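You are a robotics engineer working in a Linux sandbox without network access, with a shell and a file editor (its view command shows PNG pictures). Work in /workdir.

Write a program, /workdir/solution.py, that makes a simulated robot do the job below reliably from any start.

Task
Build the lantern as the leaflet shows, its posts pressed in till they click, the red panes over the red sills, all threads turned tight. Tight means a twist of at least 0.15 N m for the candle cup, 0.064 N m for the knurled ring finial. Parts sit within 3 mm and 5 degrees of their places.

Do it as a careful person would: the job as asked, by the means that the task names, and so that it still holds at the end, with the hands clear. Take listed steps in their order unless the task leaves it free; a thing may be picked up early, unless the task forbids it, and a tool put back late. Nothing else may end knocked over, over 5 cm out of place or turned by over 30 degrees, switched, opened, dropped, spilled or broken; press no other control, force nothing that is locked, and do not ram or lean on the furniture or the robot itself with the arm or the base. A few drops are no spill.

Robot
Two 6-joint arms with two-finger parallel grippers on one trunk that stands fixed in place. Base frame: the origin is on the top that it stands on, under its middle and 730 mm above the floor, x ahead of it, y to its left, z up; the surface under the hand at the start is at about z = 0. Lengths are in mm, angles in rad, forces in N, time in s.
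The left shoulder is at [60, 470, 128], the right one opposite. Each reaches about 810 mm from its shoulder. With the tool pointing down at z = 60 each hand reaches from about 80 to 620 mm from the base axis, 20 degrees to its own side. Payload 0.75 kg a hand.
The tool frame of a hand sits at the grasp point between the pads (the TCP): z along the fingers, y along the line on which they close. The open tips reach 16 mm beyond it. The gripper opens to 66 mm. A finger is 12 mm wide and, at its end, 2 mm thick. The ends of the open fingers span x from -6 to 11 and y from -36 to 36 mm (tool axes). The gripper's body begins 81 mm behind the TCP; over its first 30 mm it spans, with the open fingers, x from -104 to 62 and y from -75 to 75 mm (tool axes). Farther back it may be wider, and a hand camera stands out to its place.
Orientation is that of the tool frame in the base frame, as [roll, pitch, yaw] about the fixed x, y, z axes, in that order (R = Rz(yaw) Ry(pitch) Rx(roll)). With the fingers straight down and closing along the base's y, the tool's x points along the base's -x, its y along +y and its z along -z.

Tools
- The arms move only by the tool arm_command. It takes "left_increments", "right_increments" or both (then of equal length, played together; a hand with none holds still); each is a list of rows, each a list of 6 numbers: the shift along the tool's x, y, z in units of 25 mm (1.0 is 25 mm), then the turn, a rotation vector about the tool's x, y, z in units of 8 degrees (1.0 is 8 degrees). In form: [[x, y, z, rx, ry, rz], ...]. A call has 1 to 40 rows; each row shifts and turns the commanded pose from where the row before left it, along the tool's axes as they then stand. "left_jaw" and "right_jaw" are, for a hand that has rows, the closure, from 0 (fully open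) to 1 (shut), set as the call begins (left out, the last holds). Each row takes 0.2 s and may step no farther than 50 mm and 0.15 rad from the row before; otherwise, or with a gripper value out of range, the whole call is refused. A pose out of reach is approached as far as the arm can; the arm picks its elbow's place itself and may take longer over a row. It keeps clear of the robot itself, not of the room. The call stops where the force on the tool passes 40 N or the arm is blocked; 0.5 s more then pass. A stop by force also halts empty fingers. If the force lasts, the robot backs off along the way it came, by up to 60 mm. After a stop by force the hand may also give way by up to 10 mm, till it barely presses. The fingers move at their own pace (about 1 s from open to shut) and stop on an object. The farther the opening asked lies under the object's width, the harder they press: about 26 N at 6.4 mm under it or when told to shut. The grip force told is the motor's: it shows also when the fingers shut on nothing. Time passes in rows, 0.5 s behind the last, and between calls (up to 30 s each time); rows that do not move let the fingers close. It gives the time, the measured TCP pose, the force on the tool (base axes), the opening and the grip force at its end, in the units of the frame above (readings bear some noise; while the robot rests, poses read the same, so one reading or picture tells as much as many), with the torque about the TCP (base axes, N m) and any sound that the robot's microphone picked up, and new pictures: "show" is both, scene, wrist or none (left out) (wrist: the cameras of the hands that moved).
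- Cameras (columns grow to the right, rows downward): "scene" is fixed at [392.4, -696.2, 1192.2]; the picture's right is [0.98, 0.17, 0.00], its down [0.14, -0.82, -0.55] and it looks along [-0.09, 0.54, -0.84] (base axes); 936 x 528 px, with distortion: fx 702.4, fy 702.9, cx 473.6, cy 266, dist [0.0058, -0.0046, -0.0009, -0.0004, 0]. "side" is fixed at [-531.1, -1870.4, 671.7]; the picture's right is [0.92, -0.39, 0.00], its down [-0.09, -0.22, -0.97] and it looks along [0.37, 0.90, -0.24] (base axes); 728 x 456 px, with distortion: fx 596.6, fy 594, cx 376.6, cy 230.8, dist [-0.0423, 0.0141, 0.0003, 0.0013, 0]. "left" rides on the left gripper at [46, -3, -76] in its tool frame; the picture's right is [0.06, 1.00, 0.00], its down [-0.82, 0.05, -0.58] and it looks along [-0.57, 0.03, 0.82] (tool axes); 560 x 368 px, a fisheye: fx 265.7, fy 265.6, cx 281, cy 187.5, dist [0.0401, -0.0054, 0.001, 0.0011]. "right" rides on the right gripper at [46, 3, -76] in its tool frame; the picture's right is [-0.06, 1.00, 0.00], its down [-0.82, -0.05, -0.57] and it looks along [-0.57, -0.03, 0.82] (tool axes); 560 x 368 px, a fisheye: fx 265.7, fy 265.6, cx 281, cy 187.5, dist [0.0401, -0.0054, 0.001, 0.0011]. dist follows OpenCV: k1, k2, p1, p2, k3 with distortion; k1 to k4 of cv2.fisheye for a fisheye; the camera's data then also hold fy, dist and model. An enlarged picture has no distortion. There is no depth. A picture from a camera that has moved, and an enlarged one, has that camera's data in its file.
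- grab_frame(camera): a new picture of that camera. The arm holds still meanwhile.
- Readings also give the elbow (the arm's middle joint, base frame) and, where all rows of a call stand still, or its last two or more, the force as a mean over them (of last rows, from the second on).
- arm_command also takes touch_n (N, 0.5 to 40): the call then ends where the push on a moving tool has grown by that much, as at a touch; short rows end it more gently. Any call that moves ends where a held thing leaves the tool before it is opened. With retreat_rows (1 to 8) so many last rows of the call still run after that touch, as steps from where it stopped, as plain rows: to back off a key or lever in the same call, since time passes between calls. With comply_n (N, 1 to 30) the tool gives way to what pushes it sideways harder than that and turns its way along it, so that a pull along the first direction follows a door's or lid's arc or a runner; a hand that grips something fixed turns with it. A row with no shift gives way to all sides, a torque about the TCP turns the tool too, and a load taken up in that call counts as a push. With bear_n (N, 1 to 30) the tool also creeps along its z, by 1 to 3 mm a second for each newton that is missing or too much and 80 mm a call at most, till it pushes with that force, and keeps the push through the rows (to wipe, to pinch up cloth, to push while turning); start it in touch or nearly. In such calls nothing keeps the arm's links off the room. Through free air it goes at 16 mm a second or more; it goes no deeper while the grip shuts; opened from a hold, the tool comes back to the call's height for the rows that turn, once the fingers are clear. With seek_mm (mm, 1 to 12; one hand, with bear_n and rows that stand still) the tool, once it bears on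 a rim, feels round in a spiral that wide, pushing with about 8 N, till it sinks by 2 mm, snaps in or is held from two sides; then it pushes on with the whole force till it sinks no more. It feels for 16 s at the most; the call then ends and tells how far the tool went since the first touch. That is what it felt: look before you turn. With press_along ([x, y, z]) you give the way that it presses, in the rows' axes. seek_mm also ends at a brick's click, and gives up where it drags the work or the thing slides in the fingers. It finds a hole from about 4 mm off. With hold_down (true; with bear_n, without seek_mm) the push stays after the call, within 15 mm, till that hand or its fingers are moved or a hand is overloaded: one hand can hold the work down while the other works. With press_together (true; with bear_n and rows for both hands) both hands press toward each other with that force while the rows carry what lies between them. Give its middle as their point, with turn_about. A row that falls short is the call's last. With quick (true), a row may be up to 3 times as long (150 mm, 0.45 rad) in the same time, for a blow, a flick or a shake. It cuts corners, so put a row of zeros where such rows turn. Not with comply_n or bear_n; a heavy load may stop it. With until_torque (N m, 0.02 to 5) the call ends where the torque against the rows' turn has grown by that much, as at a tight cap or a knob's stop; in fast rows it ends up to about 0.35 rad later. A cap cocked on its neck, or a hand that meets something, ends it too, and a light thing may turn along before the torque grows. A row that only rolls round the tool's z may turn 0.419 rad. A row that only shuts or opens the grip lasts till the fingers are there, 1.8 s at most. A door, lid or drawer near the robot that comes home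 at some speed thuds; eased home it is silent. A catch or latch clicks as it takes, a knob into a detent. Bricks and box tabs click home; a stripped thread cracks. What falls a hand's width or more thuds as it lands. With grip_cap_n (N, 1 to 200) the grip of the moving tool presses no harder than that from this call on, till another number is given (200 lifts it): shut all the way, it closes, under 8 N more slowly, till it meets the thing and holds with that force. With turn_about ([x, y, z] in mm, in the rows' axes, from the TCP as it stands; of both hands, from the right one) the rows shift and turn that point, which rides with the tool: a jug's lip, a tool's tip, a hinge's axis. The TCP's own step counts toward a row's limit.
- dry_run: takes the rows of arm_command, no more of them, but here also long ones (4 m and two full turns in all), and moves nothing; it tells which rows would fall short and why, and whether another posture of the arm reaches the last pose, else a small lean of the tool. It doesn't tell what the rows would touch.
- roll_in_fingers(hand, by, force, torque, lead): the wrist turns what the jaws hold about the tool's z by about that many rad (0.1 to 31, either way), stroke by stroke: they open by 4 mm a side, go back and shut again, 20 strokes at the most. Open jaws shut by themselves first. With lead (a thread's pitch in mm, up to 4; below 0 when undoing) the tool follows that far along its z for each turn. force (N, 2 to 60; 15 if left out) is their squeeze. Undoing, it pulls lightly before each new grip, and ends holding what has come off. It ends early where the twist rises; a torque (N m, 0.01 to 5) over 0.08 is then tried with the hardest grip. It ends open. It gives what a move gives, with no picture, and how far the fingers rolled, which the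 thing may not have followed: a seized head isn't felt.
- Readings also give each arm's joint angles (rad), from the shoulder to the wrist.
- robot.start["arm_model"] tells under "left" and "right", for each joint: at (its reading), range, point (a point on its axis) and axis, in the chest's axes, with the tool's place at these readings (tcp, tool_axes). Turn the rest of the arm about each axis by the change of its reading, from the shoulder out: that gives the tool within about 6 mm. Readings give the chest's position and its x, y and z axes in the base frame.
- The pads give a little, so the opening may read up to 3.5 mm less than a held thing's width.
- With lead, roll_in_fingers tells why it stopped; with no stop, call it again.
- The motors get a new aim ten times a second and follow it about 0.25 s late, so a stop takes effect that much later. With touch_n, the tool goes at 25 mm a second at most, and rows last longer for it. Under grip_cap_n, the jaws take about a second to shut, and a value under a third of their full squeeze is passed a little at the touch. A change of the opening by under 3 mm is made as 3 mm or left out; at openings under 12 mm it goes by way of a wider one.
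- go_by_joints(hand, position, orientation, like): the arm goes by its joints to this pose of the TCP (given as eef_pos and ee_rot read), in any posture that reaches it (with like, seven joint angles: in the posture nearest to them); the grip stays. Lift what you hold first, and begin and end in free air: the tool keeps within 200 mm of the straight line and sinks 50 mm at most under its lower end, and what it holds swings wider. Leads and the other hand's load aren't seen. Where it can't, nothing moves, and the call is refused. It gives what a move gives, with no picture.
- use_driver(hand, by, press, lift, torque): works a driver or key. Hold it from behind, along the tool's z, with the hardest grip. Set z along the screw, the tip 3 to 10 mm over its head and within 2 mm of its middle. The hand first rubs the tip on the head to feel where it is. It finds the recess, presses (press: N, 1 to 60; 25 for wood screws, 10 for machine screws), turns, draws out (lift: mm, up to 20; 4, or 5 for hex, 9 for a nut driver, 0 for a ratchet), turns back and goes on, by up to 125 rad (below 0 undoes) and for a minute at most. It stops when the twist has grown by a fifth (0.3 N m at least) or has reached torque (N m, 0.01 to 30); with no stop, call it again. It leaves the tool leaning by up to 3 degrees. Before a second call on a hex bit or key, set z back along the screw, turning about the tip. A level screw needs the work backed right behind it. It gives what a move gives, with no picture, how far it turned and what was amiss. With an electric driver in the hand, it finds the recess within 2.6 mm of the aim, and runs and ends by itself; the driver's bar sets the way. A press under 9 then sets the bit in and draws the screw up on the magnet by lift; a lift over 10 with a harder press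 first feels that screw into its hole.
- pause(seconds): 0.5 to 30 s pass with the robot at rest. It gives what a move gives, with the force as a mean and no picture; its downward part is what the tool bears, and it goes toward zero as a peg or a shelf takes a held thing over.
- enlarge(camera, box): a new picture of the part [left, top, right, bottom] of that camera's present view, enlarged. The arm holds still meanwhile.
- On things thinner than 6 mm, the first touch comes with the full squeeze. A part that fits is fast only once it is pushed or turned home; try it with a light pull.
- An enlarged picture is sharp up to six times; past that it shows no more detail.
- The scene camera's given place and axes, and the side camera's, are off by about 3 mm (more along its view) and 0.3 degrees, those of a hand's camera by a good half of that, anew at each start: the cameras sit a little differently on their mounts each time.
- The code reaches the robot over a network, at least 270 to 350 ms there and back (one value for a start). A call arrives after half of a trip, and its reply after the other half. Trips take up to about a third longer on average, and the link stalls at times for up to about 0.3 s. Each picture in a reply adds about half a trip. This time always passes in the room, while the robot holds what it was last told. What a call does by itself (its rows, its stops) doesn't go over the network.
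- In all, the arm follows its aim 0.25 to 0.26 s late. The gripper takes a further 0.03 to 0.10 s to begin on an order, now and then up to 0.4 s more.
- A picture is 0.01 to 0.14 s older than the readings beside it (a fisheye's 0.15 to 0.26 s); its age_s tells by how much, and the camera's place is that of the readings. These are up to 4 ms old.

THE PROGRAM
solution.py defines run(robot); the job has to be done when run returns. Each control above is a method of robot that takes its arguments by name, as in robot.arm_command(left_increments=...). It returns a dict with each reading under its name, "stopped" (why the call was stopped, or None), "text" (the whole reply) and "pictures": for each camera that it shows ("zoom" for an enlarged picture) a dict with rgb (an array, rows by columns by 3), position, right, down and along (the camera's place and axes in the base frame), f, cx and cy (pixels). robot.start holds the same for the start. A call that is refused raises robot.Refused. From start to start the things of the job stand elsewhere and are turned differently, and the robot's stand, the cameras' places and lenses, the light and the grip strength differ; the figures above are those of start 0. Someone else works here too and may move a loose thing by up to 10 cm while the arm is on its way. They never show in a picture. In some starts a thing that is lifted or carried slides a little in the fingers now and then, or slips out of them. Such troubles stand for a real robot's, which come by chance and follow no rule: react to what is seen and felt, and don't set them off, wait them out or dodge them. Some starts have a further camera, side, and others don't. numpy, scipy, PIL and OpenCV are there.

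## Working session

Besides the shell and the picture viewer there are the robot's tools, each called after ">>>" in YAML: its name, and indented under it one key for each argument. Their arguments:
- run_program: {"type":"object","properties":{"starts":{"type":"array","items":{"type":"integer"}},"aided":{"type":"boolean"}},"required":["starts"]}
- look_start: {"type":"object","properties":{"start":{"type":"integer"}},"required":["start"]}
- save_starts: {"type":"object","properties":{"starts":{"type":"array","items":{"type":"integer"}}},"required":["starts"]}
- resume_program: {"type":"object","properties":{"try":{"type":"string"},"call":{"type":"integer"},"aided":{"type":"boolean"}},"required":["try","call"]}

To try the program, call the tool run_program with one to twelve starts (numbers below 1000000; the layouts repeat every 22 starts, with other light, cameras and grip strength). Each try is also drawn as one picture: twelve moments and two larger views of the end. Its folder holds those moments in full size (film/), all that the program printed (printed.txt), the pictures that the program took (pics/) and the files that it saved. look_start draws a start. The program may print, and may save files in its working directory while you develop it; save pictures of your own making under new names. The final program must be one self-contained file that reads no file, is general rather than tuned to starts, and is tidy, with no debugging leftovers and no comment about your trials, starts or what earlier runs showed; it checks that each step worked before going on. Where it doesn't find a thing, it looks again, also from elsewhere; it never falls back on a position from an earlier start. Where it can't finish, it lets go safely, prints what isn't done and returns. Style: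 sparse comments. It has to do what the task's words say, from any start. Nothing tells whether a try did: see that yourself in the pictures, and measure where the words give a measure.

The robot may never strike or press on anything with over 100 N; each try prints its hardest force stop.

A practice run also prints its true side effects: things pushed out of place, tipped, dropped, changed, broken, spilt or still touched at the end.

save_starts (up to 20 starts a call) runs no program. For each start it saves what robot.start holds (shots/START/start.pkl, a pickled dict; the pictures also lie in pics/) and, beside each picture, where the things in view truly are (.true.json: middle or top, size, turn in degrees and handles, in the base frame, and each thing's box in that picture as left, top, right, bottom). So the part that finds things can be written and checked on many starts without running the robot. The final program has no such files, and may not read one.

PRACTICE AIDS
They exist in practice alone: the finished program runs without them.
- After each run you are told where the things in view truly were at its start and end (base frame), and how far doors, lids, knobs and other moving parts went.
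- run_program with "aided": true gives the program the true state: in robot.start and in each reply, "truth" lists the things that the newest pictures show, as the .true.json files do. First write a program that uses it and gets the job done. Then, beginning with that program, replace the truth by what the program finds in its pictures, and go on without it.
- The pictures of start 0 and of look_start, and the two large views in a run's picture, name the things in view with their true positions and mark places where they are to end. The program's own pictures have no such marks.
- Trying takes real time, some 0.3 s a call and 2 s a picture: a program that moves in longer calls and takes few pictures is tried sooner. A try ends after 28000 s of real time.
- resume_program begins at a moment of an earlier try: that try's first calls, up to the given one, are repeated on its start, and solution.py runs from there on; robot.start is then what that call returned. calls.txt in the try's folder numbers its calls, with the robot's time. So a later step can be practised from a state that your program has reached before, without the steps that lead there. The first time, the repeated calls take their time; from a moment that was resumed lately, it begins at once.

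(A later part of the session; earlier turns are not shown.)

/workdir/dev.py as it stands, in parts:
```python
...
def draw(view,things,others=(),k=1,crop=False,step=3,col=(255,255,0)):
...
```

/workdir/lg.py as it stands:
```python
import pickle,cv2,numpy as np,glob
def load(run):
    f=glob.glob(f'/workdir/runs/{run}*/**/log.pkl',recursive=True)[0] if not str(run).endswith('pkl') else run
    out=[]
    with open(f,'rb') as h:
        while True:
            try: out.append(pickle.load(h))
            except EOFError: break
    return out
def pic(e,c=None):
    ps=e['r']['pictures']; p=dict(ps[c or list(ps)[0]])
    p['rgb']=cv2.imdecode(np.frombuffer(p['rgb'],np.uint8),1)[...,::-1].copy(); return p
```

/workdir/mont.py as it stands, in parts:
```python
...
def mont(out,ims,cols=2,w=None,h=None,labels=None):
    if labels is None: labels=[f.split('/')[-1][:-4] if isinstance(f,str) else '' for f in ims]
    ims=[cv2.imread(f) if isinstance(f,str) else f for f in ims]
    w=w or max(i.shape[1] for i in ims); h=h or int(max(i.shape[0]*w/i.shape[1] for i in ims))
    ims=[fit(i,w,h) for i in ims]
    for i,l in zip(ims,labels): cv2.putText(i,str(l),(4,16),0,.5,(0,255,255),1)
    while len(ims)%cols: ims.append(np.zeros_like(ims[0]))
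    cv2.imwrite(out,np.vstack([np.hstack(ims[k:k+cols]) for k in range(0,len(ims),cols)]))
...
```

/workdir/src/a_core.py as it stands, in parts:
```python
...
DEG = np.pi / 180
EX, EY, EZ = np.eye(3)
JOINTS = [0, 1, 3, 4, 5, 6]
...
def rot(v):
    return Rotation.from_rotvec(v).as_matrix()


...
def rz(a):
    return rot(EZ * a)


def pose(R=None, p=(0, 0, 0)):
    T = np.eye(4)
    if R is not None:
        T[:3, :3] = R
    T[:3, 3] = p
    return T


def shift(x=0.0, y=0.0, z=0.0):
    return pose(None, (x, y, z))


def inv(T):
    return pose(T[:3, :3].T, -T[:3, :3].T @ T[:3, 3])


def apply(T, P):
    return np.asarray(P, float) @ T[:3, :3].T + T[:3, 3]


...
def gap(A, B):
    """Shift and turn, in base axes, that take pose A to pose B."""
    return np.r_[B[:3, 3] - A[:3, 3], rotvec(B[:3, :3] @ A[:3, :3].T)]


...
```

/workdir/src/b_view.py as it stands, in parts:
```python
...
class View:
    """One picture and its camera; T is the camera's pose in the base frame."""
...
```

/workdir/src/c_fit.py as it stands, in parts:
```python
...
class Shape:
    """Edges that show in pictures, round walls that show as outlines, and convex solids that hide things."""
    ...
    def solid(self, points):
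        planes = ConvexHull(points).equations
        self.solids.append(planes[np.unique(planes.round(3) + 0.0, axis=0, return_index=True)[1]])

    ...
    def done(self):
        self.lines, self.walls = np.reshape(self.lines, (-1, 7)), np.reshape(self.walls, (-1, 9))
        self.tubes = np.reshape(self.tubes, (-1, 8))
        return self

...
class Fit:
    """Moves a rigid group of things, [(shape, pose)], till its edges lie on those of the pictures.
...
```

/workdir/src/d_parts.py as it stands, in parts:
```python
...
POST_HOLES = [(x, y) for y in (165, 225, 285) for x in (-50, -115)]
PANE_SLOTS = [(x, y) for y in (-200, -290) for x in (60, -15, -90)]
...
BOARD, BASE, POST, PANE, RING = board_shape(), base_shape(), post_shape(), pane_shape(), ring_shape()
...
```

View /workdir/v/a.png

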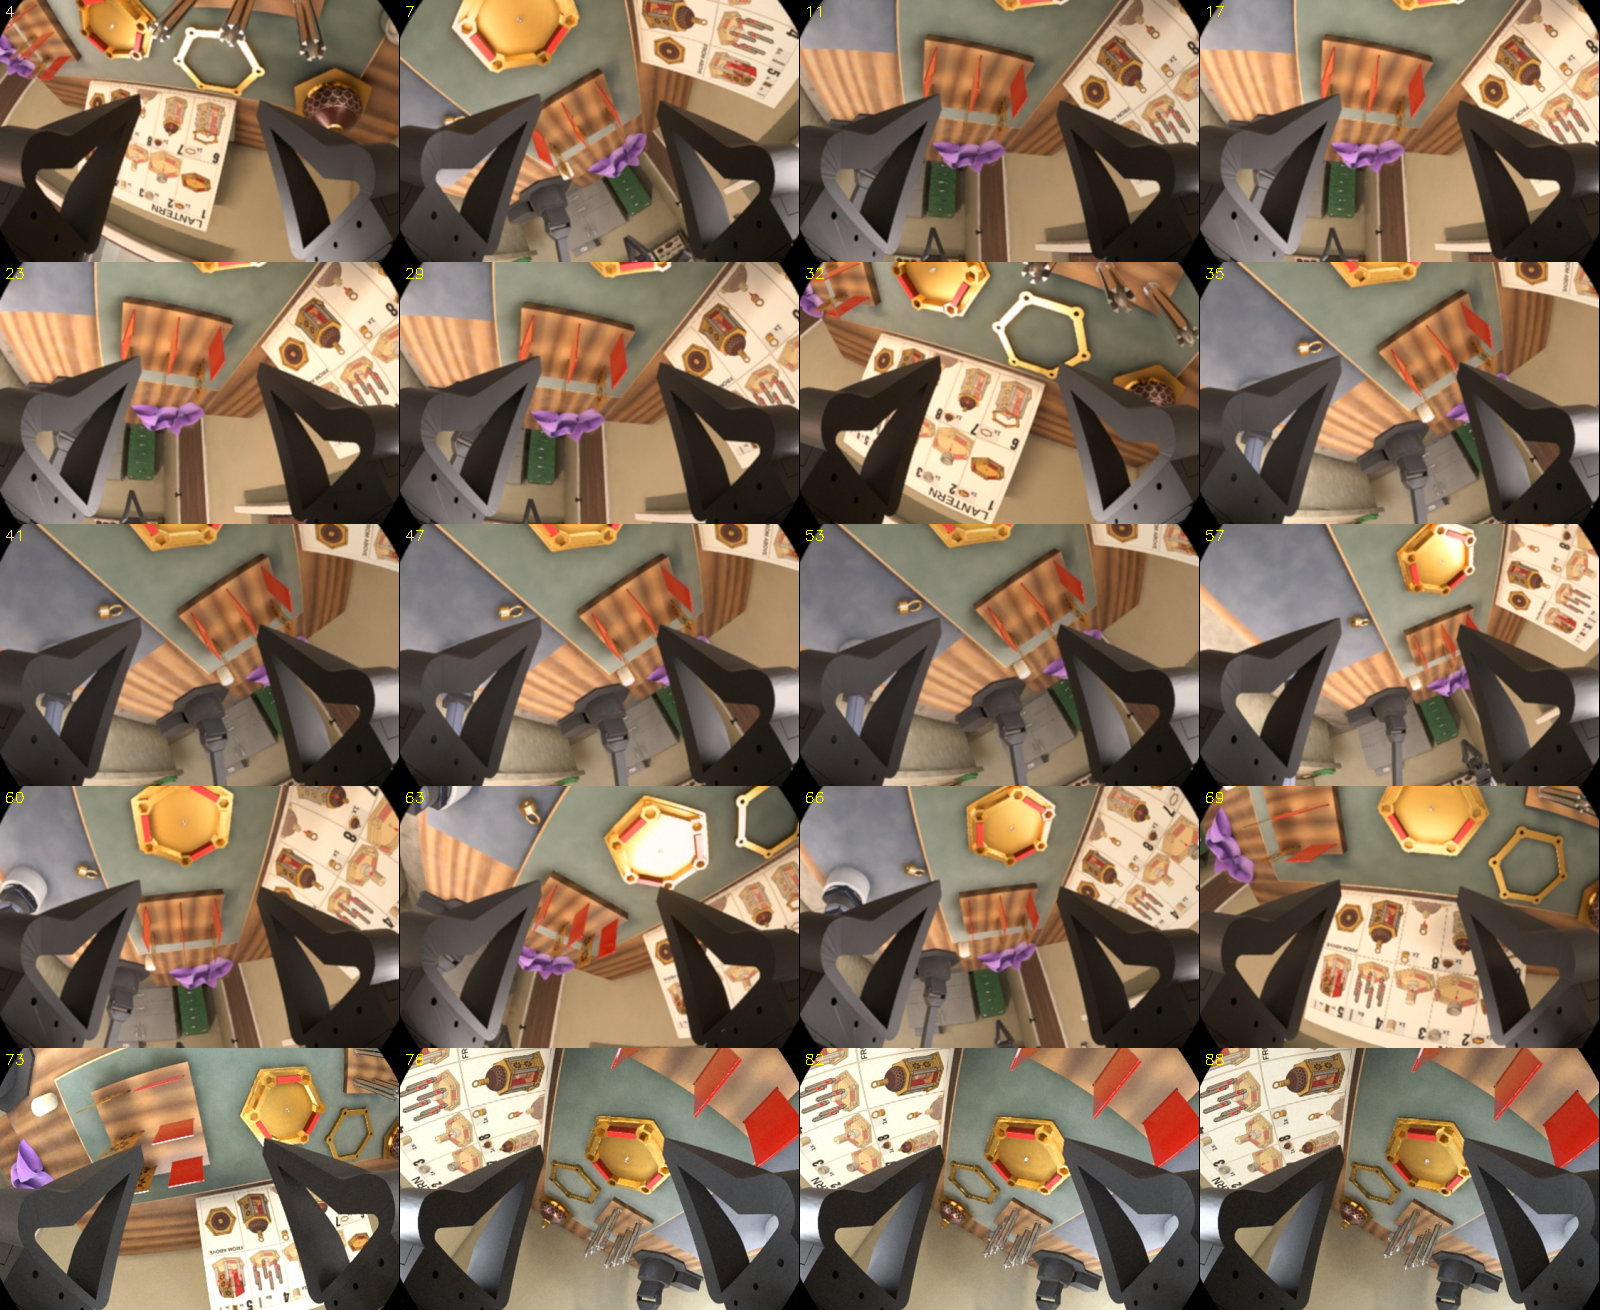

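```bash
cd /workdir && export OMP_NUM_THREADS=1 OPENBLAS_NUM_THREADS=1 && cat > t1.py <<'E'
from dev import *
ims=[];lab=[]
for run in('007_start19','007_start11'):
  L=load(run)
  for e in L:
    if e['r'].get('pictures') and e['n']>=104 and e['name']=='enlarge':
        im=pic(e)['rgb'][...,::-1]; print(im.shape)
        im=(255*(im/255.)**.6).astype(np.uint8)
        ims.append(im); lab.append(e['n'])
mont('v/a.png',ims,2,800,labels=lab)
E
python3 t1.py
```

```text
(526, 936, 3)
(526, 936, 3)
(526, 936, 3)
(526, 936, 3)
(526, 936, 3)
(526, 936, 3)
(526, 936, 3)
(526, 936, 3)
```

View /workdir/v/a.png

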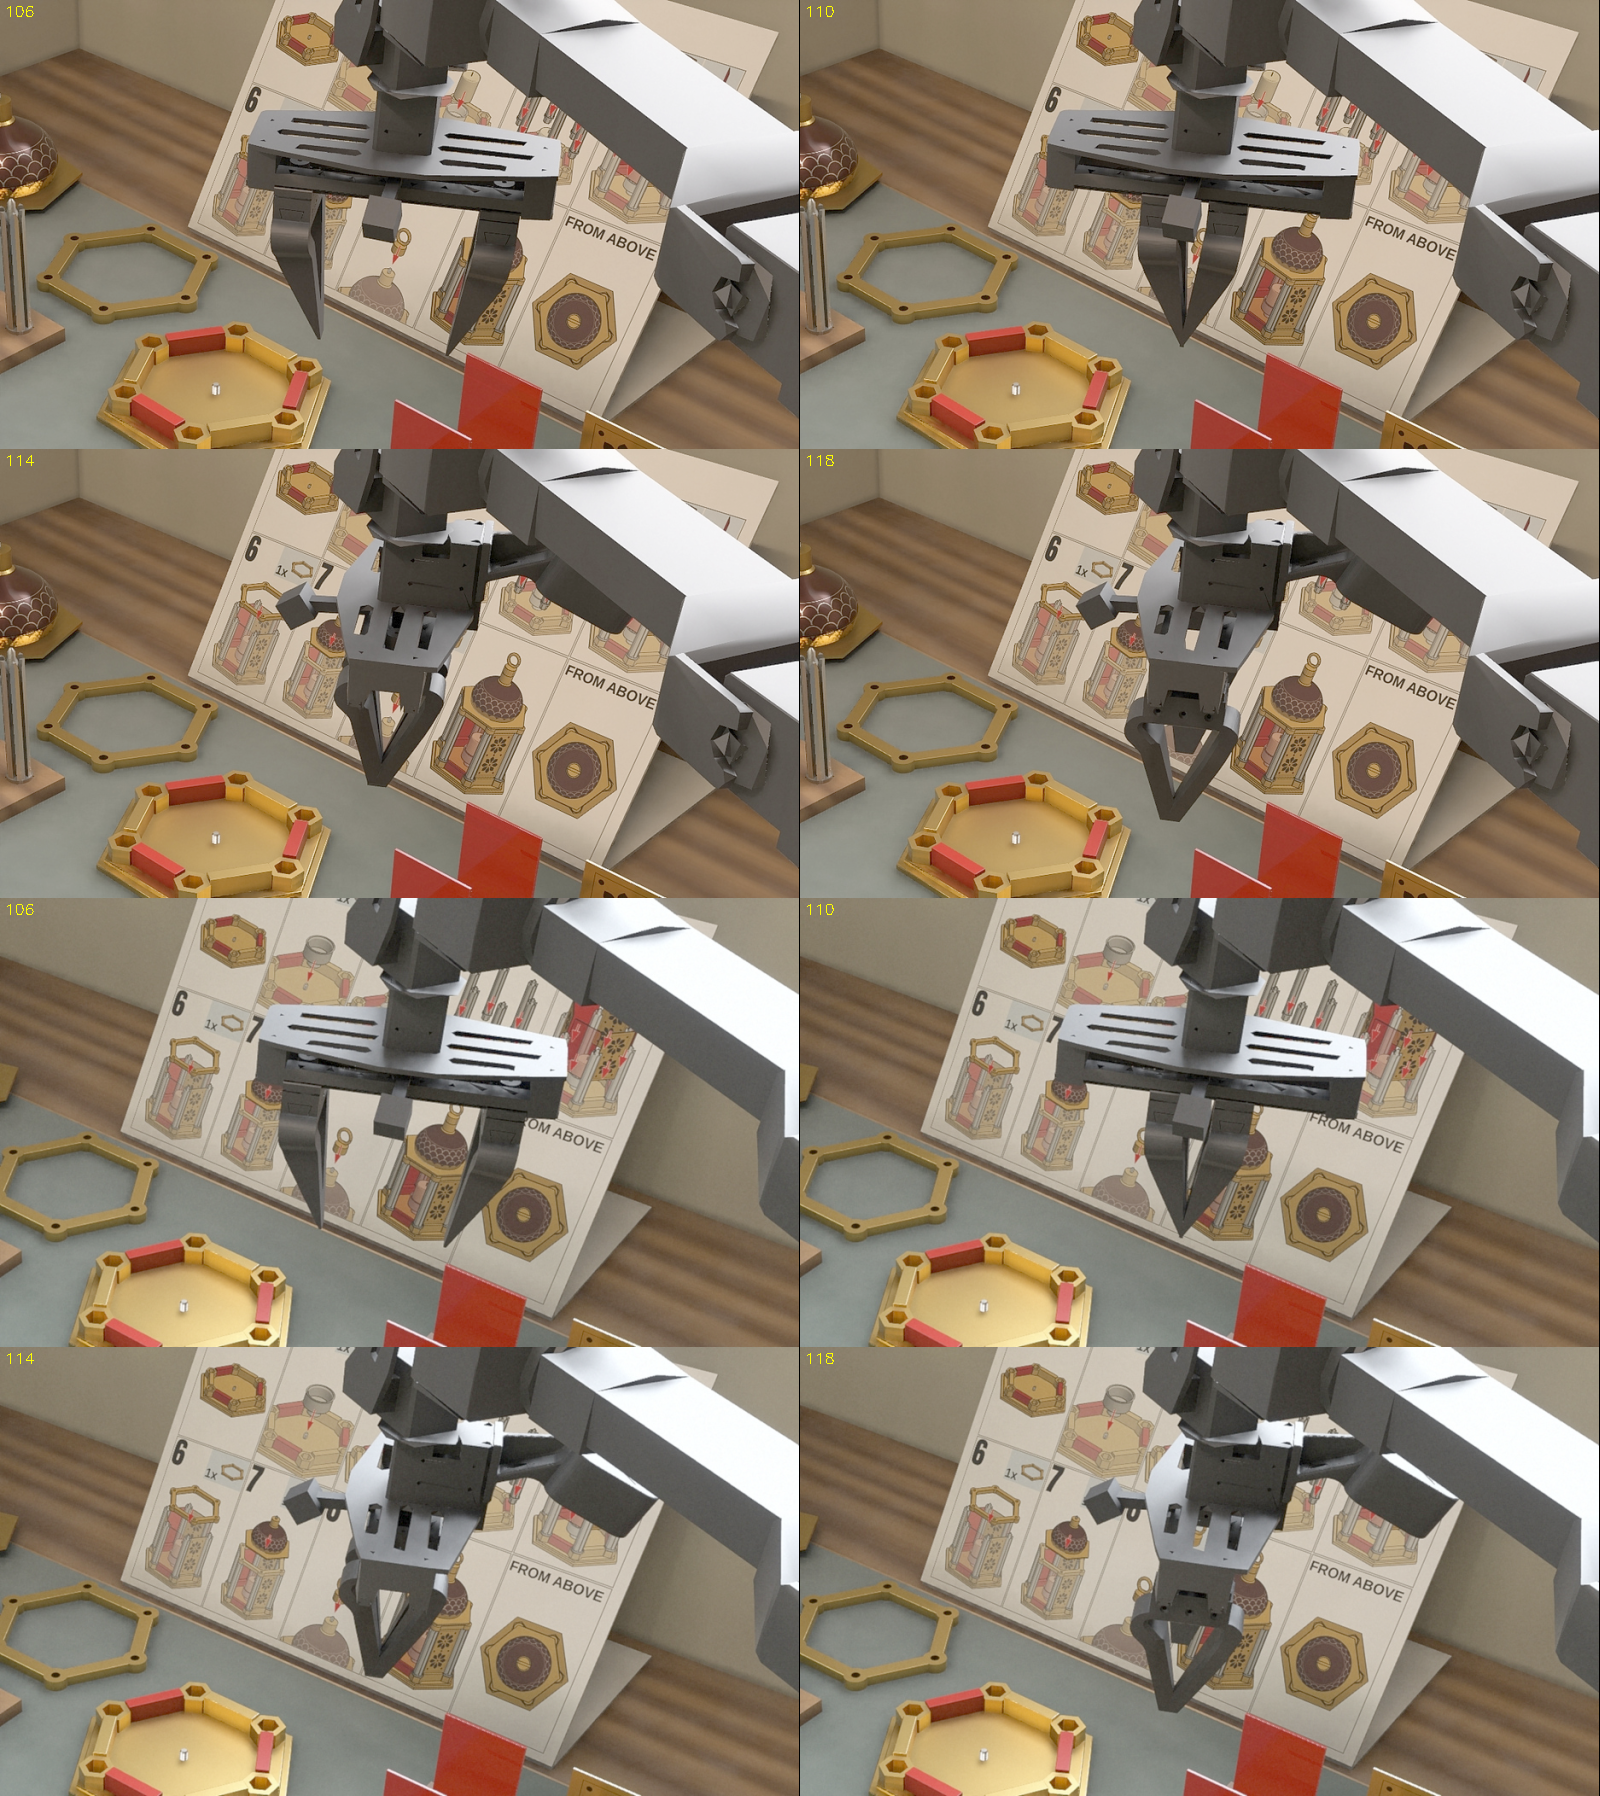

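```bash
cd /workdir && export OMP_NUM_THREADS=1 OPENBLAS_NUM_THREADS=1 && ls shots/19 shots/19/pics; python3 - <<'E'
import json,glob
for f in glob.glob('/workdir/shots/19/**/*scene*true.json',recursive=True): print(open(f).read()[:1500])
E
cat m_base.py; cat tab.py
```

```text
shots/19:
pics
start.pkl

shots/19/pics:
000_left.json
000_left.png
000_left.true.json
000_right.json
000_right.png
000_right.true.json
000_scene.json
000_scene.png
000_scene.true.json
000_side.json
000_side.png
000_side.true.json
{"time_s": 0.0, "things": [{"name": "red glass pane", "centre": [257.0, -136.0, 60.0], "size": [58.0, 2.0, 100.0], "yaw": -94.0, "tilt": 2, "foot_top_z": [10.0, 110.0], "box": [537, 302, 574, 368]}, {"name": "brass flower panel", "centre": [251.0, -226.0, 60.0], "size": [58.0, 2.0, 100.0], "yaw": -94.0, "tilt": 2, "foot_top_z": [10.0, 110.0], "box": [589, 334, 633, 404]}, {"name": "red glass pane", "centre": [332.0, -141.0, 60.0], "size": [58.0, 2.0, 100.0], "yaw": -94.0, "tilt": 2, "foot_top_z": [10.0, 110.0], "box": [572, 280, 610, 339]}, {"name": "brass flower panel", "centre": [326.0, -231.0, 60.0], "size": [58.0, 2.0, 100.0], "yaw": -94.0, "tilt": 2, "foot_top_z": [10.0, 110.0], "box": [623, 308, 668, 375]}, {"name": "red glass pane", "centre": [406.0, -146.0, 60.0], "size": [58.0, 2.0, 100.0], "yaw": -94.0, "tilt": 2, "foot_top_z": [10.0, 110.0], "box": [602, 259, 641, 315]}, {"name": "brass flower panel", "centre": [400.0, -236.0, 60.0], "size": [58.0, 2.0, 100.0], "yaw": -94.0, "tilt": 2, "foot_top_z": [10.0, 110.0], "box": [654, 285, 698, 349]}, {"name": "pillar candle", "centre": [202.0, -376.0, 23.0], "size": [36.0, 36.0, 46.0], "yaw": 117.0, "tilt": 0, "foot_top_z": [0.0, 46.0], "box": [676, 458, 717, 509]}, {"name": "crown ring", "centre": [451.0, 230.0, 15.0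], "size": [156.0, 137.0, 9.0], "yaw": -94.0, "tilt": 0, "foot_top_z": [10.0, 19.0], "box": [414, 201, 496, 247]}, {"name": "lantern dome", "centre": [494.0, 431.0, 57.0], "size": [148.0, 128.0, 93.0], "yaw":
from dev import *
def base(R=70,R1=92,h1=4,R2=84,h2=10,ro=13.5,ri=8.3,hs=22,sl=23,sw=5,sh=24,sr=60.62,st=8):
    s=Shape()
    s.prism(polygon(R1,6,0),polygon(R1,6,h1),1,.3,1)
    s.prism(polygon(R2,6,h1),polygon(R2,6,h2),.6,0,0)
    for k in range(6):
        at=polar(R,k*60*DEG); o0,o1,i0,i1=(polygon(r,6,z,30*DEG,at) for r in(ro,ri) for z in(h2,hs))
        s.loop(o1); s.loop(i1)
        for j in range(6):
            s.solid(np.vstack([v[[j-1,j]] for v in(o0,o1,i0,i1)])); s.line(o0[j],o1[j],.5); s.line(i0[j],i1[j],.3)
        T=pose(rz((k*60+30)*DEG))@shift(sr)
        s.prism(apply(T,rectangle(sw,sl,h2)),apply(T,rectangle(sw,sl,sh)),1,0,0)
    s.wall(3,h2,3,h2+st-1); s.circle(2,h2+st)
    return s.done()
if __name__=='__main__':
    obs=[]; ims=[]
    sh=base()
    for i in (11,19,9,21,15,7):
        L=load(f'006_start{i}'); v=View(pic(L[3])); ring=[t for t in L[0]['r']['truth'] if t['name']=='crown ring'][0]
        R=rz((ring['yaw']+90)*DEG); b=np.array(ring['centre'])+R@[-77,-177,-5]
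        best=max((Fit([v],[(sh,pose(R@rz(a*DEG),b))],pose(None,b),[6,6,1,0,0,.12]) for a in(0,15,30,45)),key=lambda f:f.score)
        print(i,best.score,best.T[:3,3],heading(best.T[:,0])/DEG-ring['yaw']-90)
        obs.append([v,best.T,[3,3,1,.005,.005,.1]])
    import inspect
    p={k:float(v.default) for k,v in inspect.signature(base).parameters.items()}
    p=shapefit(base,p,obs,[k for k in p if k not in('h1',)],iters=((14,5),(10,3),(6,2),(4,1.3),(3,.8),(3,.7)))
    mont('v/a.png',[draw(o[0],[(base(**p),o[1])],crop=True) for o in obs[:4]],2,900)
    pickle.dump((p,[(o[1]) for o in obs]),open('v/base.pkl','wb'))
import json,glob,pickle,numpy as np
names=set()
for i in range(22):
    T={}
    for f in glob.glob(f'shots/{i}/pics/*.true.json'):
        for t in json.load(open(f))['things']:
            T[(t['name'],tuple(t.get('centre',t.get('top'))))]=t
    D=pickle.load(open(f'shots/{i}/start.pkl','rb')); d={**D,**D['pictures']}
    print('---',i,'side' in d, 'scene f',d['scene']['f'],d['scene']['position'],'L',d['left_eef_pos'],'R',d['right_eef_pos'], d['left']['f'],d['right']['f'])
    seen=set()
    for (n,c),t in sorted(T.items()):
        if n in seen: continue
        seen.add(n)
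        if n not in names: print('   NEW',t); names.add(n)
        if n in('brass flower panel',): continue
        print('  ',n[:10],[int(x) for x in c],int(t['yaw']),t['tilt'],end=';')
    print()
```

```bash
cd /workdir && export OMP_NUM_THREADS=1 OPENBLAS_NUM_THREADS=1 && cat >> dev.py <<'E'
def truth(i):
    T={}
    for f in glob.glob(f'/workdir/shots/{i%22}/pics/*.true.json'):
        for t in json.load(open(f))['things']: T[(t['name'],tuple(t['centre']))]=t
    return list(T.values())
def true_board(i):
    th=truth(i); r=[t for t in th if t['name']=='crown ring'][0]; a=(r['yaw']+90)*DEG; B=pose(rz(a),np.array(r['centre'])+rz(a)@[-78,-178,-5]); B[2,3]=10
    for _ in range(2):
        P=[];Q=[]
        for t in th:
            if 'post' in t['name']: c=np.array(POST_HOLES)
            elif 'pane' in t['name']: c=np.array(PANE_SLOTS)+[-0.6,0]
            else: continue
            l=apply(inv(B),t['centre'])[:2]; P.append(c[np.linalg.norm(c-l,axis=1).argmin()]); Q.append(t['centre'][:2])
        P=np.array(P,float);Q=np.array(Q); p=P-P.mean(0); q=Q-Q.mean(0); a=np.arctan2((p[:,0]*q[:,1]-p[:,1]*q[:,0]).sum(),(p*q).sum())
        B=pose(rz(a),np.r_[Q.mean(0)-rz(a)[:2,:2]@P.mean(0),10])
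    return B
def rd(r,h): return pose(Rotation.from_euler('xyz',r[h+'_ee_rot']).as_matrix(),r[h+'_eef_pos'])
E
cat > cal1.py <<'E'
from dev import *
def finger(sg):
    s=Shape(); s.solid(np.array([[x,sg*y,z] for x,y,z in [(-6,0,16),(7,0,16),(-6,2,16),(7,2,16),(-28,2,-48),(28,2,-48),(-28,24,-48),(28,24,-48),(-22,3,-82),(22,3,-82),(-22,25,-82),(22,25,-82)]])); return s.done()
FL,FR=finger(1),finger(-1)
def kit(i):
    B=true_board(i); th=[(BOARD,B),(BASE,B@pose(rz(30*DEG))),(RING,B@pose(rz(30*DEG),(78,178,0)))]
    for t in truth(i):
        if 'post' in t['name']:
            l=apply(inv(B),t['centre'])[:2]; c=np.array(POST_HOLES); c=c[np.linalg.norm(c-l,axis=1).argmin()]
            th.append((POST,pose(rz(t['yaw']*DEG),apply(B,[*c,0]))))
    for x,y in PANE_SLOTS: th.append((PANE,B@pose(rot(EY*-2*DEG),(x+1.2,y,0))))
    return th
if __name__=='__main__':
  out={}
  for i in(19,11):
    L=load(f'007_start{i}'); th=kit(i); ims=[]; out[i]=[]
    last=None
    for e in L[4:104]:
        if not e['r'].get('pictures'): continue
        h=e['note'][1]; v=View(pic(e,h)); R=rd(e['r'],h); C=inv(R)@v.told; w=e['r'][h+'_grip_width']/2
        v.blockers=[(FL,inv(C)@shift(0,w)),(FR,inv(C)@shift(0,-w))]
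        if last is not None and last[0]==h: v.T=R@last[1]@C; sg=[4,4,4,.025,.025,.025]
        else: sg=[6,6,6,.05,.05,.05]
        t=time.time()
        for k in range(2):
            f=Fit([v],th,pose(None,R[:3,3]),sg); v.T=inv(f.M)@v.T
        f=Fit([v],th,pose(None,R[:3,3]),[20,20,20,.1,.1,.1],search=False,reach=3); v.T=inv(f.M)@v.T
        T=v.T@inv(C); last=(h,inv(R)@T)
        print(e['n'],h[0],'%.2f'%f.score,f.count,gap(R,T)*[1,1,1,57.3,57.3,57.3],np.sqrt(np.diag(f.cov))*[1,1,1,57.3,57.3,57.3],'%.1f'%(time.time()-t))
        out[i].append(dict(n=e['n'],h=h,R=R,T=T,cov=f.cov,score=f.score,q=np.array(e['r'][h+'_joint angles'])[JOINTS],cmd=e['note'][2]))
        ims.append(draw(v,th))
    mont(f'v/c{i}.png',ims[::6][:12],3,560)
  pickle.dump(out,open('v/cal.pkl','wb'))
E
python3 cal1.py
```

```text
4 l 0.71 1234 [-5.56  2.93 -0.3  -1.91  1.34 -2.07] [0.19 0.12 0.22 0.04 0.07 0.04] 1.1
5 l 0.71 1404 [-7.62 -0.54  1.97 -2.71  2.61 -3.32] [0.2  0.18 0.24 0.05 0.07 0.04] 0.8
6 l 0.69 957 [-5.5   5.55  1.39 -1.85  2.07 -2.72] [0.57 0.35 0.4  0.08 0.16 0.05] 0.8
7 l 0.66 763 [ 2.03 10.77  1.45 -1.34  1.73 -2.3 ] [0.6  0.39 0.49 0.11 0.14 0.07] 0.7
8 l 0.69 1105 [-1.13  6.12  3.72 -3.59  3.74 -3.99] [0.46 0.29 0.31 0.08 0.12 0.05] 0.8
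9 l 0.70 547 [-2.13  9.31  3.57 -1.    2.46 -3.54] [0.66 0.61 0.63 0.16 0.12 0.12] 0.7
11 l 0.70 536 [-2.15  9.34  3.54 -1.02  2.48 -3.57] [0.68 0.64 0.64 0.16 0.12 0.13] 0.7
13 l 0.69 525 [-1.39  9.25  3.46 -0.98  2.51 -3.65] [0.71 0.66 0.65 0.16 0.13 0.14] 0.7
15 l 0.69 534 [-2.11  9.45  3.11 -1.02  2.47 -3.62] [0.69 0.64 0.64 0.16 0.13 0.13] 0.7
17 l 0.68 529 [-1.92  9.18  3.54 -1.    2.46 -3.59] [0.7  0.65 0.65 0.16 0.13 0.13] 0.7
19 l 0.70 529 [-1.75  9.33  3.54 -1.04  2.47 -3.64] [0.7  0.64 0.65 0.16 0.13 0.13] 0.7
21 l 0.69 532 [-1.81  9.1   3.55 -0.96  2.51 -3.62] [0.69 0.65 0.65 0.16 0.13 0.13] 0.7
23 l 0.69 541 [-1.99  9.04  3.27 -0.96  2.5  -3.6 ] [0.69 0.64 0.64 0.16 0.12 0.13] 0.7
25 l 0.70 509 [-0.48  8.92  3.38 -0.95  2.6  -3.79] [0.72 0.66 0.65 0.16 0.13 0.14] 0.7
27 l 0.69 521 [-1.41  9.08  3.38 -0.93  2.54 -3.72] [0.75 0.66 0.66 0.16 0.13 0.14] 0.7
29 l 0.71 568 [-2.1   9.16  3.33 -1.08  2.58 -3.51] [0.57 0.54 0.56 0.14 0.12 0.11] 0.7
30 l 0.69 1390 [-4.73  3.73  2.89 -3.98  2.74 -3.86] [0.32 0.19 0.35 0.06 0.09 0.04] 0.8
31 l 0.69 932 [-3.35  5.93  4.   -3.04  3.91 -4.52] [0.79 0.42 0.47 0.1  0.16 0.07] 0.7
32 l 0.72 1171 [-5.57  3.27  0.24 -2.23  1.78 -2.39] [0.17 0.16 0.21 0.05 0.07 0.03] 0.8
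33 l 0.66 1278 [-7.94  4.07 -1.06 -1.85  1.79 -3.41] [0.32 0.25 0.39 0.07 0.09 0.05] 0.8
34 l 0.67 558 [ 1.61  8.26  4.53 -0.43  2.78 -4.33] [0.55 0.65 0.68 0.17 0.12 0.12] 0.7
35 l 0.66 686 [ 1.3   8.84  4.45 -0.93  2.78 -3.35] [0.55 0.5  0.67 0.15 0.13 0.08] 0.7
37 l 0.66 676 [ 1.63  9.18  3.91 -1.02  2.62 -3.3 ] [0.56 0.5  0.67 0.15 0.13 0.08] 0.7
39 l 0.66 682 [ 1.75  8.99  3.94 -1.01  2.65 -3.33] [0.56 0.5  0.66 0.15 0.13 0.08] 0.7
41 l 0.66 687 [ 1.19  9.47  3.57 -1.07  2.59 -3.27] [0.54 0.49 0.64 0.15 0.13 0.08] 0.7
43 l 0.67 678 [ 1.28  9.32  3.76 -1.02  2.63 -3.29] [0.55 0.48 0.66 0.15 0.13 0.08] 0.7
45 l 0.66 684 [ 1.74  9.08  3.9  -1.03  2.65 -3.28] [0.55 0.5  0.65 0.15 0.13 0.08] 0.7
47 l 0.66 679 [ 1.8   9.14  3.92 -1.01  2.7  -3.31] [0.55 0.49 0.66 0.15 0.13 0.08] 0.7
49 l 0.67 680 [ 1.69  9.11  3.89 -1.01  2.77 -3.33] [0.56 0.49 0.65 0.15 0.13 0.08] 0.7
51 l 0.67 685 [ 1.46  9.5   3.41 -1.1   2.67 -3.28] [0.55 0.48 0.64 0.15 0.13 0.07] 0.7
53 l 0.64 668 [ 1.6   8.74  4.47 -0.74  2.49 -3.51] [0.64 0.57 0.77 0.16 0.14 0.08] 0.7
55 l 0.66 692 [ 1.53  9.33  3.93 -1.02  2.69 -3.31] [0.55 0.49 0.66 0.15 0.13 0.08] 0.7
56 l 0.70 1011 [-5.1   6.85  3.14 -1.8   3.86 -4.2 ] [0.66 0.48 0.58 0.1  0.15 0.06] 0.7
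57 l 0.64 715 [-1.57  6.29  1.31 -1.36  2.85 -3.45] [0.87 0.64 1.   0.14 0.18 0.08] 0.7
58 l 0.67 1581 [-10.07   2.45   0.52  -2.35   3.14  -3.34] [0.22 0.18 0.25 0.06 0.08 0.05] 0.9
59 l 0.67 689 [-0.73  8.73  4.52 -1.53  3.64 -5.24] [0.59 0.53 0.54 0.14 0.13 0.08] 0.7
60 l 0.67 830 [-2.98  7.6   2.69 -2.12  2.59 -3.88] [0.7  0.43 0.51 0.11 0.14 0.08] 0.7
61 l 0.70 1287 [-3.58  7.38 -0.31 -1.21  1.84 -1.8 ] [0.28 0.21 0.26 0.06 0.09 0.04] 0.8
62 l 0.69 535 [ 0.76 10.02  3.19 -0.71  2.82 -3.23] [0.58 0.54 0.6  0.15 0.12 0.12] 0.7
63 l 0.71 962 [-3.95  7.84  2.21 -1.16  3.39 -3.06] [0.49 0.44 0.51 0.1  0.14 0.07] 0.8
64 l 0.67 979 [-7.47  2.26  2.77 -3.54  2.8  -3.85] [0.32 0.29 0.36 0.08 0.1  0.05] 0.8
65 l 0.75 1023 [-2.71  6.77  3.99 -1.64  4.58 -4.87] [0.4  0.38 0.3  0.09 0.12 0.05] 0.8
66 l 0.63 842 [ 0.73  7.25  0.67 -1.84  3.32 -3.56] [0.82 0.51 0.72 0.12 0.16 0.08] 0.7
67 l 0.70 759 [-8.8   5.3   0.5  -2.26  1.49 -3.51] [0.89 0.6  0.61 0.14 0.18 0.07] 0.7
68 l 0.73 1173 [-6.98  6.43  3.09 -2.22  4.43 -3.61] [0.35 0.32 0.39 0.07 0.1  0.05] 0.8
69 l 0.71 1000 [-5.48  4.83  2.95 -2.14  2.99 -4.73] [0.42 0.45 0.31 0.09 0.12 0.04] 0.8
71 r 0.70 1146 [ 1.77  0.65 -2.88  1.06  1.38 -3.27] [0.34 0.29 0.41 0.08 0.1  0.04] 1.0
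72 r 0.78 777 [-0.04  0.07 -2.34  0.99  0.81 -3.47] [0.35 0.4  0.48 0.1  0.12 0.05] 0.9
73 r 0.79 1151 [-2.06  0.75 -3.35 -0.41 -0.01 -3.53] [0.4  0.42 0.3  0.08 0.1  0.03] 0.8
74 r 0.78 691 [-0.54 -0.55 -2.66  0.21  0.37 -3.64] [0.54 0.44 0.53 0.11 0.12 0.08] 0.9
75 r 0.73 968 [ 0.41  0.4  -4.12  0.69  1.57 -3.19] [0.47 0.44 0.48 0.11 0.09 0.08] 0.9
76 r 0.71 1386 [ 1.88  0.65 -2.84  1.07  1.39 -3.18] [0.22 0.22 0.28 0.06 0.08 0.03] 0.9
78 r 0.71 1388 [ 1.18  0.94 -2.89  1.09  1.41 -3.14] [0.22 0.21 0.29 0.06 0.08 0.03] 0.9
80 r 0.70 1401 [ 2.32  0.21 -2.99  1.01  1.32 -3.4 ] [0.22 0.22 0.28 0.06 0.08 0.03] 0.9
82 r 0.70 1401 [ 1.59  0.5  -2.97  1.05  1.39 -3.16] [0.22 0.21 0.28 0.06 0.08 0.03] 0.9
84 r 0.70 1386 [ 1.51  1.08 -3.19  1.03  1.38 -2.95] [0.22 0.21 0.3  0.06 0.08 0.03] 0.9
86 r 0.70 1379 [ 1.3   1.2  -3.07  1.15  1.5  -3.13] [0.22 0.22 0.29 0.06 0.08 0.03] 0.9
88 r 0.71 1397 [ 1.46  0.69 -2.7   1.07  1.35 -3.15] [0.21 0.21 0.29 0.06 0.08 0.03] 0.9
90 r 0.70 1404 [ 1.53  0.71 -2.91  1.06  1.37 -3.17] [0.21 0.21 0.28 0.06 0.08 0.03] 0.9
92 r 0.71 1382 [ 1.62  1.04 -2.84  1.19  1.43 -3.13] [0.22 0.21 0.3  0.06 0.08 0.03] 1.0
94 r 0.70 1336 [ 1.73  0.92 -2.96  1.16  1.49 -3.07] [0.26 0.25 0.33 0.07 0.09 0.03] 0.9
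96 r 0.70 1379 [ 1.62  0.58 -2.91  1.09  1.44 -3.13] [0.22 0.22 0.29 0.06 0.08 0.03] 0.9
97 r 0.75 1067 [-0.    0.99 -2.11  0.97  0.8  -3.13] [0.3  0.25 0.4  0.06 0.12 0.04] 0.9
98 r 0.71 1314 [ 2.01  0.57 -2.53  1.28  1.11 -3.43] [0.27 0.27 0.31 0.06 0.09 0.03] 0.9
99 r 0.71 1319 [ 0.17 -0.37 -3.1  -0.18  0.07 -3.63] [0.29 0.31 0.34 0.07 0.08 0.03] 0.9
100 r 0.76 1175 [-1.78  0.93 -3.66  0.23  0.68 -3.6 ] [0.3  0.3  0.25 0.05 0.1  0.03] 0.8
101 r 0.75 810 [ 1.13  0.08 -3.31  1.03  1.16 -3.33] [0.23 0.28 0.26 0.06 0.08 0.05] 0.9
102 r 0.79 689 [-0.48  0.51 -1.66  0.91  1.02 -3.38] [0.37 0.48 0.5  0.12 0.12 0.08] 0.9
4 l 0.83 738 [ 1.4   0.65  0.73  3.33 -3.2  -0.92] [0.35 0.32 0.34 0.06 0.09 0.06] 1.0
5 l 0.83 953 [ 0.71 -3.23  1.84  2.96 -3.06 -1.07] [0.21 0.21 0.23 0.06 0.07 0.04] 0.7
6 l 0.84 752 [-3.35 -3.44  1.06  2.5  -3.22 -1.16] [0.62 0.33 0.37 0.07 0.15 0.06] 0.7
7 l 0.78 845 [-0.64 -1.11  0.98  2.02 -3.06 -0.93] [0.57 0.34 0.45 0.1  0.14 0.06] 0.7
8 l 0.78 1605 [ 2.9   1.37  1.35  2.49 -3.09 -0.48] [0.31 0.2  0.21 0.05 0.09 0.03] 0.9
9 l 0.81 539 [-2.85 -0.93  2.19  1.85 -3.44 -0.24] [0.65 0.53 0.59 0.15 0.13 0.1 ] 0.7
11 l 0.80 540 [-2.63 -1.01  2.23  1.81 -3.38 -0.16] [0.65 0.54 0.6  0.15 0.12 0.1 ] 0.7
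13 l 0.82 513 [-2.61 -1.11  2.43  1.85 -3.35 -0.15] [0.67 0.54 0.61 0.15 0.13 0.11] 0.7
15 l 0.82 513 [-2.52 -0.97  2.46  1.84 -3.34 -0.19] [0.67 0.54 0.61 0.15 0.13 0.11] 0.7
17 l 0.82 513 [-2.41 -0.88  2.27  1.85 -3.35 -0.18] [0.67 0.54 0.6  0.15 0.13 0.11] 0.7
19 l 0.82 522 [-2.32 -0.94  2.47  1.8  -3.33 -0.19] [0.66 0.54 0.61 0.15 0.12 0.1 ] 0.7
21 l 0.82 513 [-1.96 -0.89  2.56  1.9  -3.45 -0.15] [0.67 0.54 0.6  0.15 0.13 0.11] 0.7
23 l 0.82 533 [-2.47 -1.04  2.38  1.8  -3.36 -0.18] [0.65 0.53 0.59 0.15 0.12 0.1 ] 0.7
25 l 0.82 504 [-2.38 -1.49  2.39  1.71 -3.4  -0.17] [0.69 0.56 0.61 0.16 0.13 0.11] 0.7
27 l 0.82 505 [-2.43 -0.94  2.27  1.84 -3.32 -0.15] [0.68 0.55 0.62 0.15 0.13 0.11] 0.7
29 l 0.82 569 [-2.58 -0.72  1.93  1.83 -3.37 -0.27] [0.57 0.45 0.52 0.14 0.12 0.09] 0.7
30 l 0.80 1429 [ 1.63  3.28  1.93  3.16 -2.77 -0.68] [0.41 0.19 0.29 0.05 0.1  0.04] 0.9
31 l 0.78 1235 [ 1.87  1.24  1.78  2.34 -3.26 -0.12] [0.45 0.26 0.34 0.07 0.11 0.04] 0.8
32 l 0.82 619 [-3.89 -3.73  1.36  2.9  -3.17 -1.53] [0.78 0.39 0.34 0.08 0.2  0.08] 0.7
33 l 0.78 1014 [-0.49  1.93  1.77  3.35 -3.61 -1.57] [0.26 0.24 0.36 0.06 0.08 0.05] 0.8
34 l 0.77 610 [ 0.32 -0.58  2.24  1.45 -3.36 -0.02] [0.54 0.56 0.59 0.15 0.11 0.09] 0.7
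35 l 0.80 783 [ 2.33 -0.16  1.98  1.44 -3.21 -0.83] [0.49 0.38 0.43 0.1  0.12 0.06] 0.7
37 l 0.78 789 [ 2.6  -0.07  1.74  1.41 -3.12 -0.83] [0.49 0.38 0.41 0.1  0.12 0.05] 0.7
39 l 0.79 791 [ 1.96  0.04  1.58  1.36 -3.2  -0.74] [0.49 0.38 0.42 0.11 0.12 0.06] 0.7
41 l 0.79 792 [ 2.02  0.27  1.48  1.41 -3.22 -0.8 ] [0.5  0.38 0.42 0.1  0.12 0.06] 0.7
43 l 0.80 791 [ 2.27  0.24  1.84  1.44 -3.18 -0.83] [0.48 0.37 0.41 0.1  0.11 0.05] 0.7
45 l 0.79 781 [ 1.63 -0.2   1.64  1.34 -3.03 -0.77] [0.49 0.38 0.44 0.11 0.11 0.06] 0.7
47 l 0.80 795 [ 2.2   0.13  1.67  1.39 -3.18 -0.8 ] [0.48 0.38 0.4  0.1  0.12 0.05] 0.7
49 l 0.80 791 [ 2.38  0.23  1.66  1.5  -3.12 -0.81] [0.48 0.38 0.41 0.1  0.12 0.05] 0.7
51 l 0.78 785 [ 2.35  0.14  1.71  1.41 -3.17 -0.8 ] [0.49 0.38 0.41 0.1  0.12 0.05] 0.7
53 l 0.77 784 [ 1.95  0.18  2.17  1.41 -3.32 -0.64] [0.55 0.43 0.51 0.12 0.12 0.06] 0.7
55 l 0.79 786 [ 2.16 -0.12  1.91  1.43 -3.2  -0.79] [0.5  0.38 0.42 0.1  0.12 0.05] 0.7
56 l 0.79 944 [ 1.18  0.36  1.98  1.77 -3.54 -0.38] [0.71 0.44 0.52 0.09 0.15 0.07] 0.7
57 l 0.75 937 [ 3.32  2.38  1.66  1.69 -3.49 -0.73] [0.37 0.27 0.56 0.08 0.1  0.05] 0.8
58 l 0.79 1324 [ 1.37  0.03  1.33  2.28 -3.5  -1.19] [0.16 0.15 0.21 0.06 0.07 0.04] 0.9
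59 l 0.77 725 [-0.99  0.13  2.54  1.59 -3.4   0.9 ] [0.55 0.43 0.46 0.11 0.12 0.07] 0.7
60 l 0.76 837 [-0.09  0.63  2.05  2.34 -3.27 -0.21] [0.69 0.39 0.46 0.1  0.14 0.07] 0.7
61 l 0.82 1043 [-4.37 -4.32  0.41  1.93 -3.38 -1.7 ] [0.2  0.19 0.3  0.06 0.07 0.04] 0.8
62 l 0.79 663 [-2.18 -1.03  1.89  1.4  -3.55 -0.57] [0.49 0.37 0.5  0.12 0.11 0.09] 0.7
63 l 0.80 930 [-1.15 -1.11  1.19  1.48 -3.58 -1.1 ] [0.47 0.38 0.41 0.09 0.12 0.06] 0.7
64 l 0.82 771 [-0.26  1.49  1.43  3.04 -2.81 -0.84] [0.37 0.38 0.39 0.1  0.1  0.06] 0.8
65 l 0.81 938 [-3.17 -1.96  1.81  1.42 -3.63  0.17] [0.37 0.31 0.25 0.07 0.11 0.04] 0.7
66 l 0.77 872 [ 2.09  1.62  1.72  2.09 -3.22 -0.68] [0.61 0.34 0.56 0.09 0.13 0.05] 0.7
67 l 0.82 632 [-4.36 -0.06  0.24  2.53 -3.59 -0.28] [0.92 0.64 0.7  0.16 0.19 0.07] 0.7
68 l 0.83 1184 [ 0.74 -0.27  1.78  1.73 -3.82 -0.83] [0.25 0.25 0.33 0.06 0.08 0.04] 0.8
69 l 0.83 749 [-3.53 -3.51  1.29  2.24 -3.4   0.2 ] [0.67 0.43 0.35 0.08 0.17 0.05] 0.7
71 r 0.71 911 [-1.67 -0.59 -4.02  0.85  1.08 -1.09] [0.64 0.31 0.45 0.09 0.16 0.06] 1.0
72 r 0.72 848 [-0.29  1.07 -3.41  1.26  1.05 -1.06] [0.32 0.37 0.42 0.09 0.12 0.05] 0.9
73 r 0.71 1209 [-0.24  0.6  -2.88  0.46  0.69 -1.03] [0.39 0.41 0.26 0.07 0.1  0.03] 0.8
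74 r 0.76 693 [-1.87 -0.66 -2.5   0.74  1.09 -1.01] [0.79 0.47 0.54 0.12 0.16 0.09] 0.8
75 r 0.74 896 [ 0.45 -0.88 -3.05  0.5   1.64 -0.89] [0.48 0.41 0.44 0.12 0.1  0.08] 0.8
76 r 0.68 1416 [ 0.09 -1.15 -3.91  0.67  1.46 -1.1 ] [0.29 0.25 0.33 0.07 0.1  0.03] 0.9
78 r 0.68 1413 [ 0.15 -1.14 -4.07  0.65  1.47 -1.1 ] [0.29 0.25 0.33 0.07 0.1  0.03] 0.9
80 r 0.68 1404 [ 0.12 -1.13 -3.73  0.67  1.55 -1.07] [0.28 0.24 0.31 0.07 0.09 0.03] 0.9
82 r 0.68 1396 [ 0.33 -1.09 -3.91  0.63  1.49 -1.08] [0.28 0.24 0.32 0.07 0.1  0.03] 0.9
84 r 0.68 1405 [ 0.34 -1.24 -3.69  0.66  1.51 -1.08] [0.27 0.25 0.31 0.07 0.09 0.03] 0.9
86 r 0.69 1408 [ 0.27 -1.07 -3.69  0.65  1.53 -1.1 ] [0.28 0.24 0.31 0.07 0.09 0.03] 0.9
88 r 0.68 1403 [ 0.05 -1.09 -3.88  0.67  1.48 -1.11] [0.28 0.25 0.32 0.07 0.09 0.03] 0.9
90 r 0.69 1408 [ 0.02 -1.02 -3.73  0.66  1.55 -1.1 ] [0.27 0.24 0.31 0.06 0.09 0.03] 0.9
92 r 0.69 1413 [ 0.13 -0.96 -3.76  0.65  1.36 -1.06] [0.29 0.24 0.32 0.07 0.1  0.03] 0.9
94 r 0.68 1373 [ 0.03 -1.14 -3.93  0.69  1.59 -1.07] [0.34 0.28 0.4  0.08 0.1  0.04] 0.9
96 r 0.69 1404 [ 0.26 -1.1  -4.    0.66  1.57 -1.09] [0.29 0.25 0.32 0.07 0.09 0.03] 0.9
97 r 0.73 1090 [-0.14  1.6  -3.15  1.26  1.05 -1.12] [0.27 0.23 0.33 0.06 0.11 0.04] 0.8
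98 r 0.67 1353 [-0.3  -0.61 -4.15  0.81  1.41 -1.04] [0.27 0.24 0.33 0.06 0.09 0.03] 0.9
99 r 0.69 1496 [-1.71 -1.31 -2.78  0.32  1.21 -1.05] [0.42 0.29 0.36 0.08 0.1  0.04] 0.9
100 r 0.73 1054 [-0.07  0.7  -2.9   0.82  0.86 -1.06] [0.31 0.33 0.26 0.06 0.1  0.03] 0.8
101 r 0.74 704 [-0.29 -0.14 -3.82  0.93  1.46 -1.1 ] [0.26 0.33 0.31 0.07 0.1  0.06] 0.9
102 r 0.75 757 [-0.56  1.56 -3.03  1.05  1.32 -0.99] [0.31 0.4  0.4  0.09 0.11 0.07] 0.9
```

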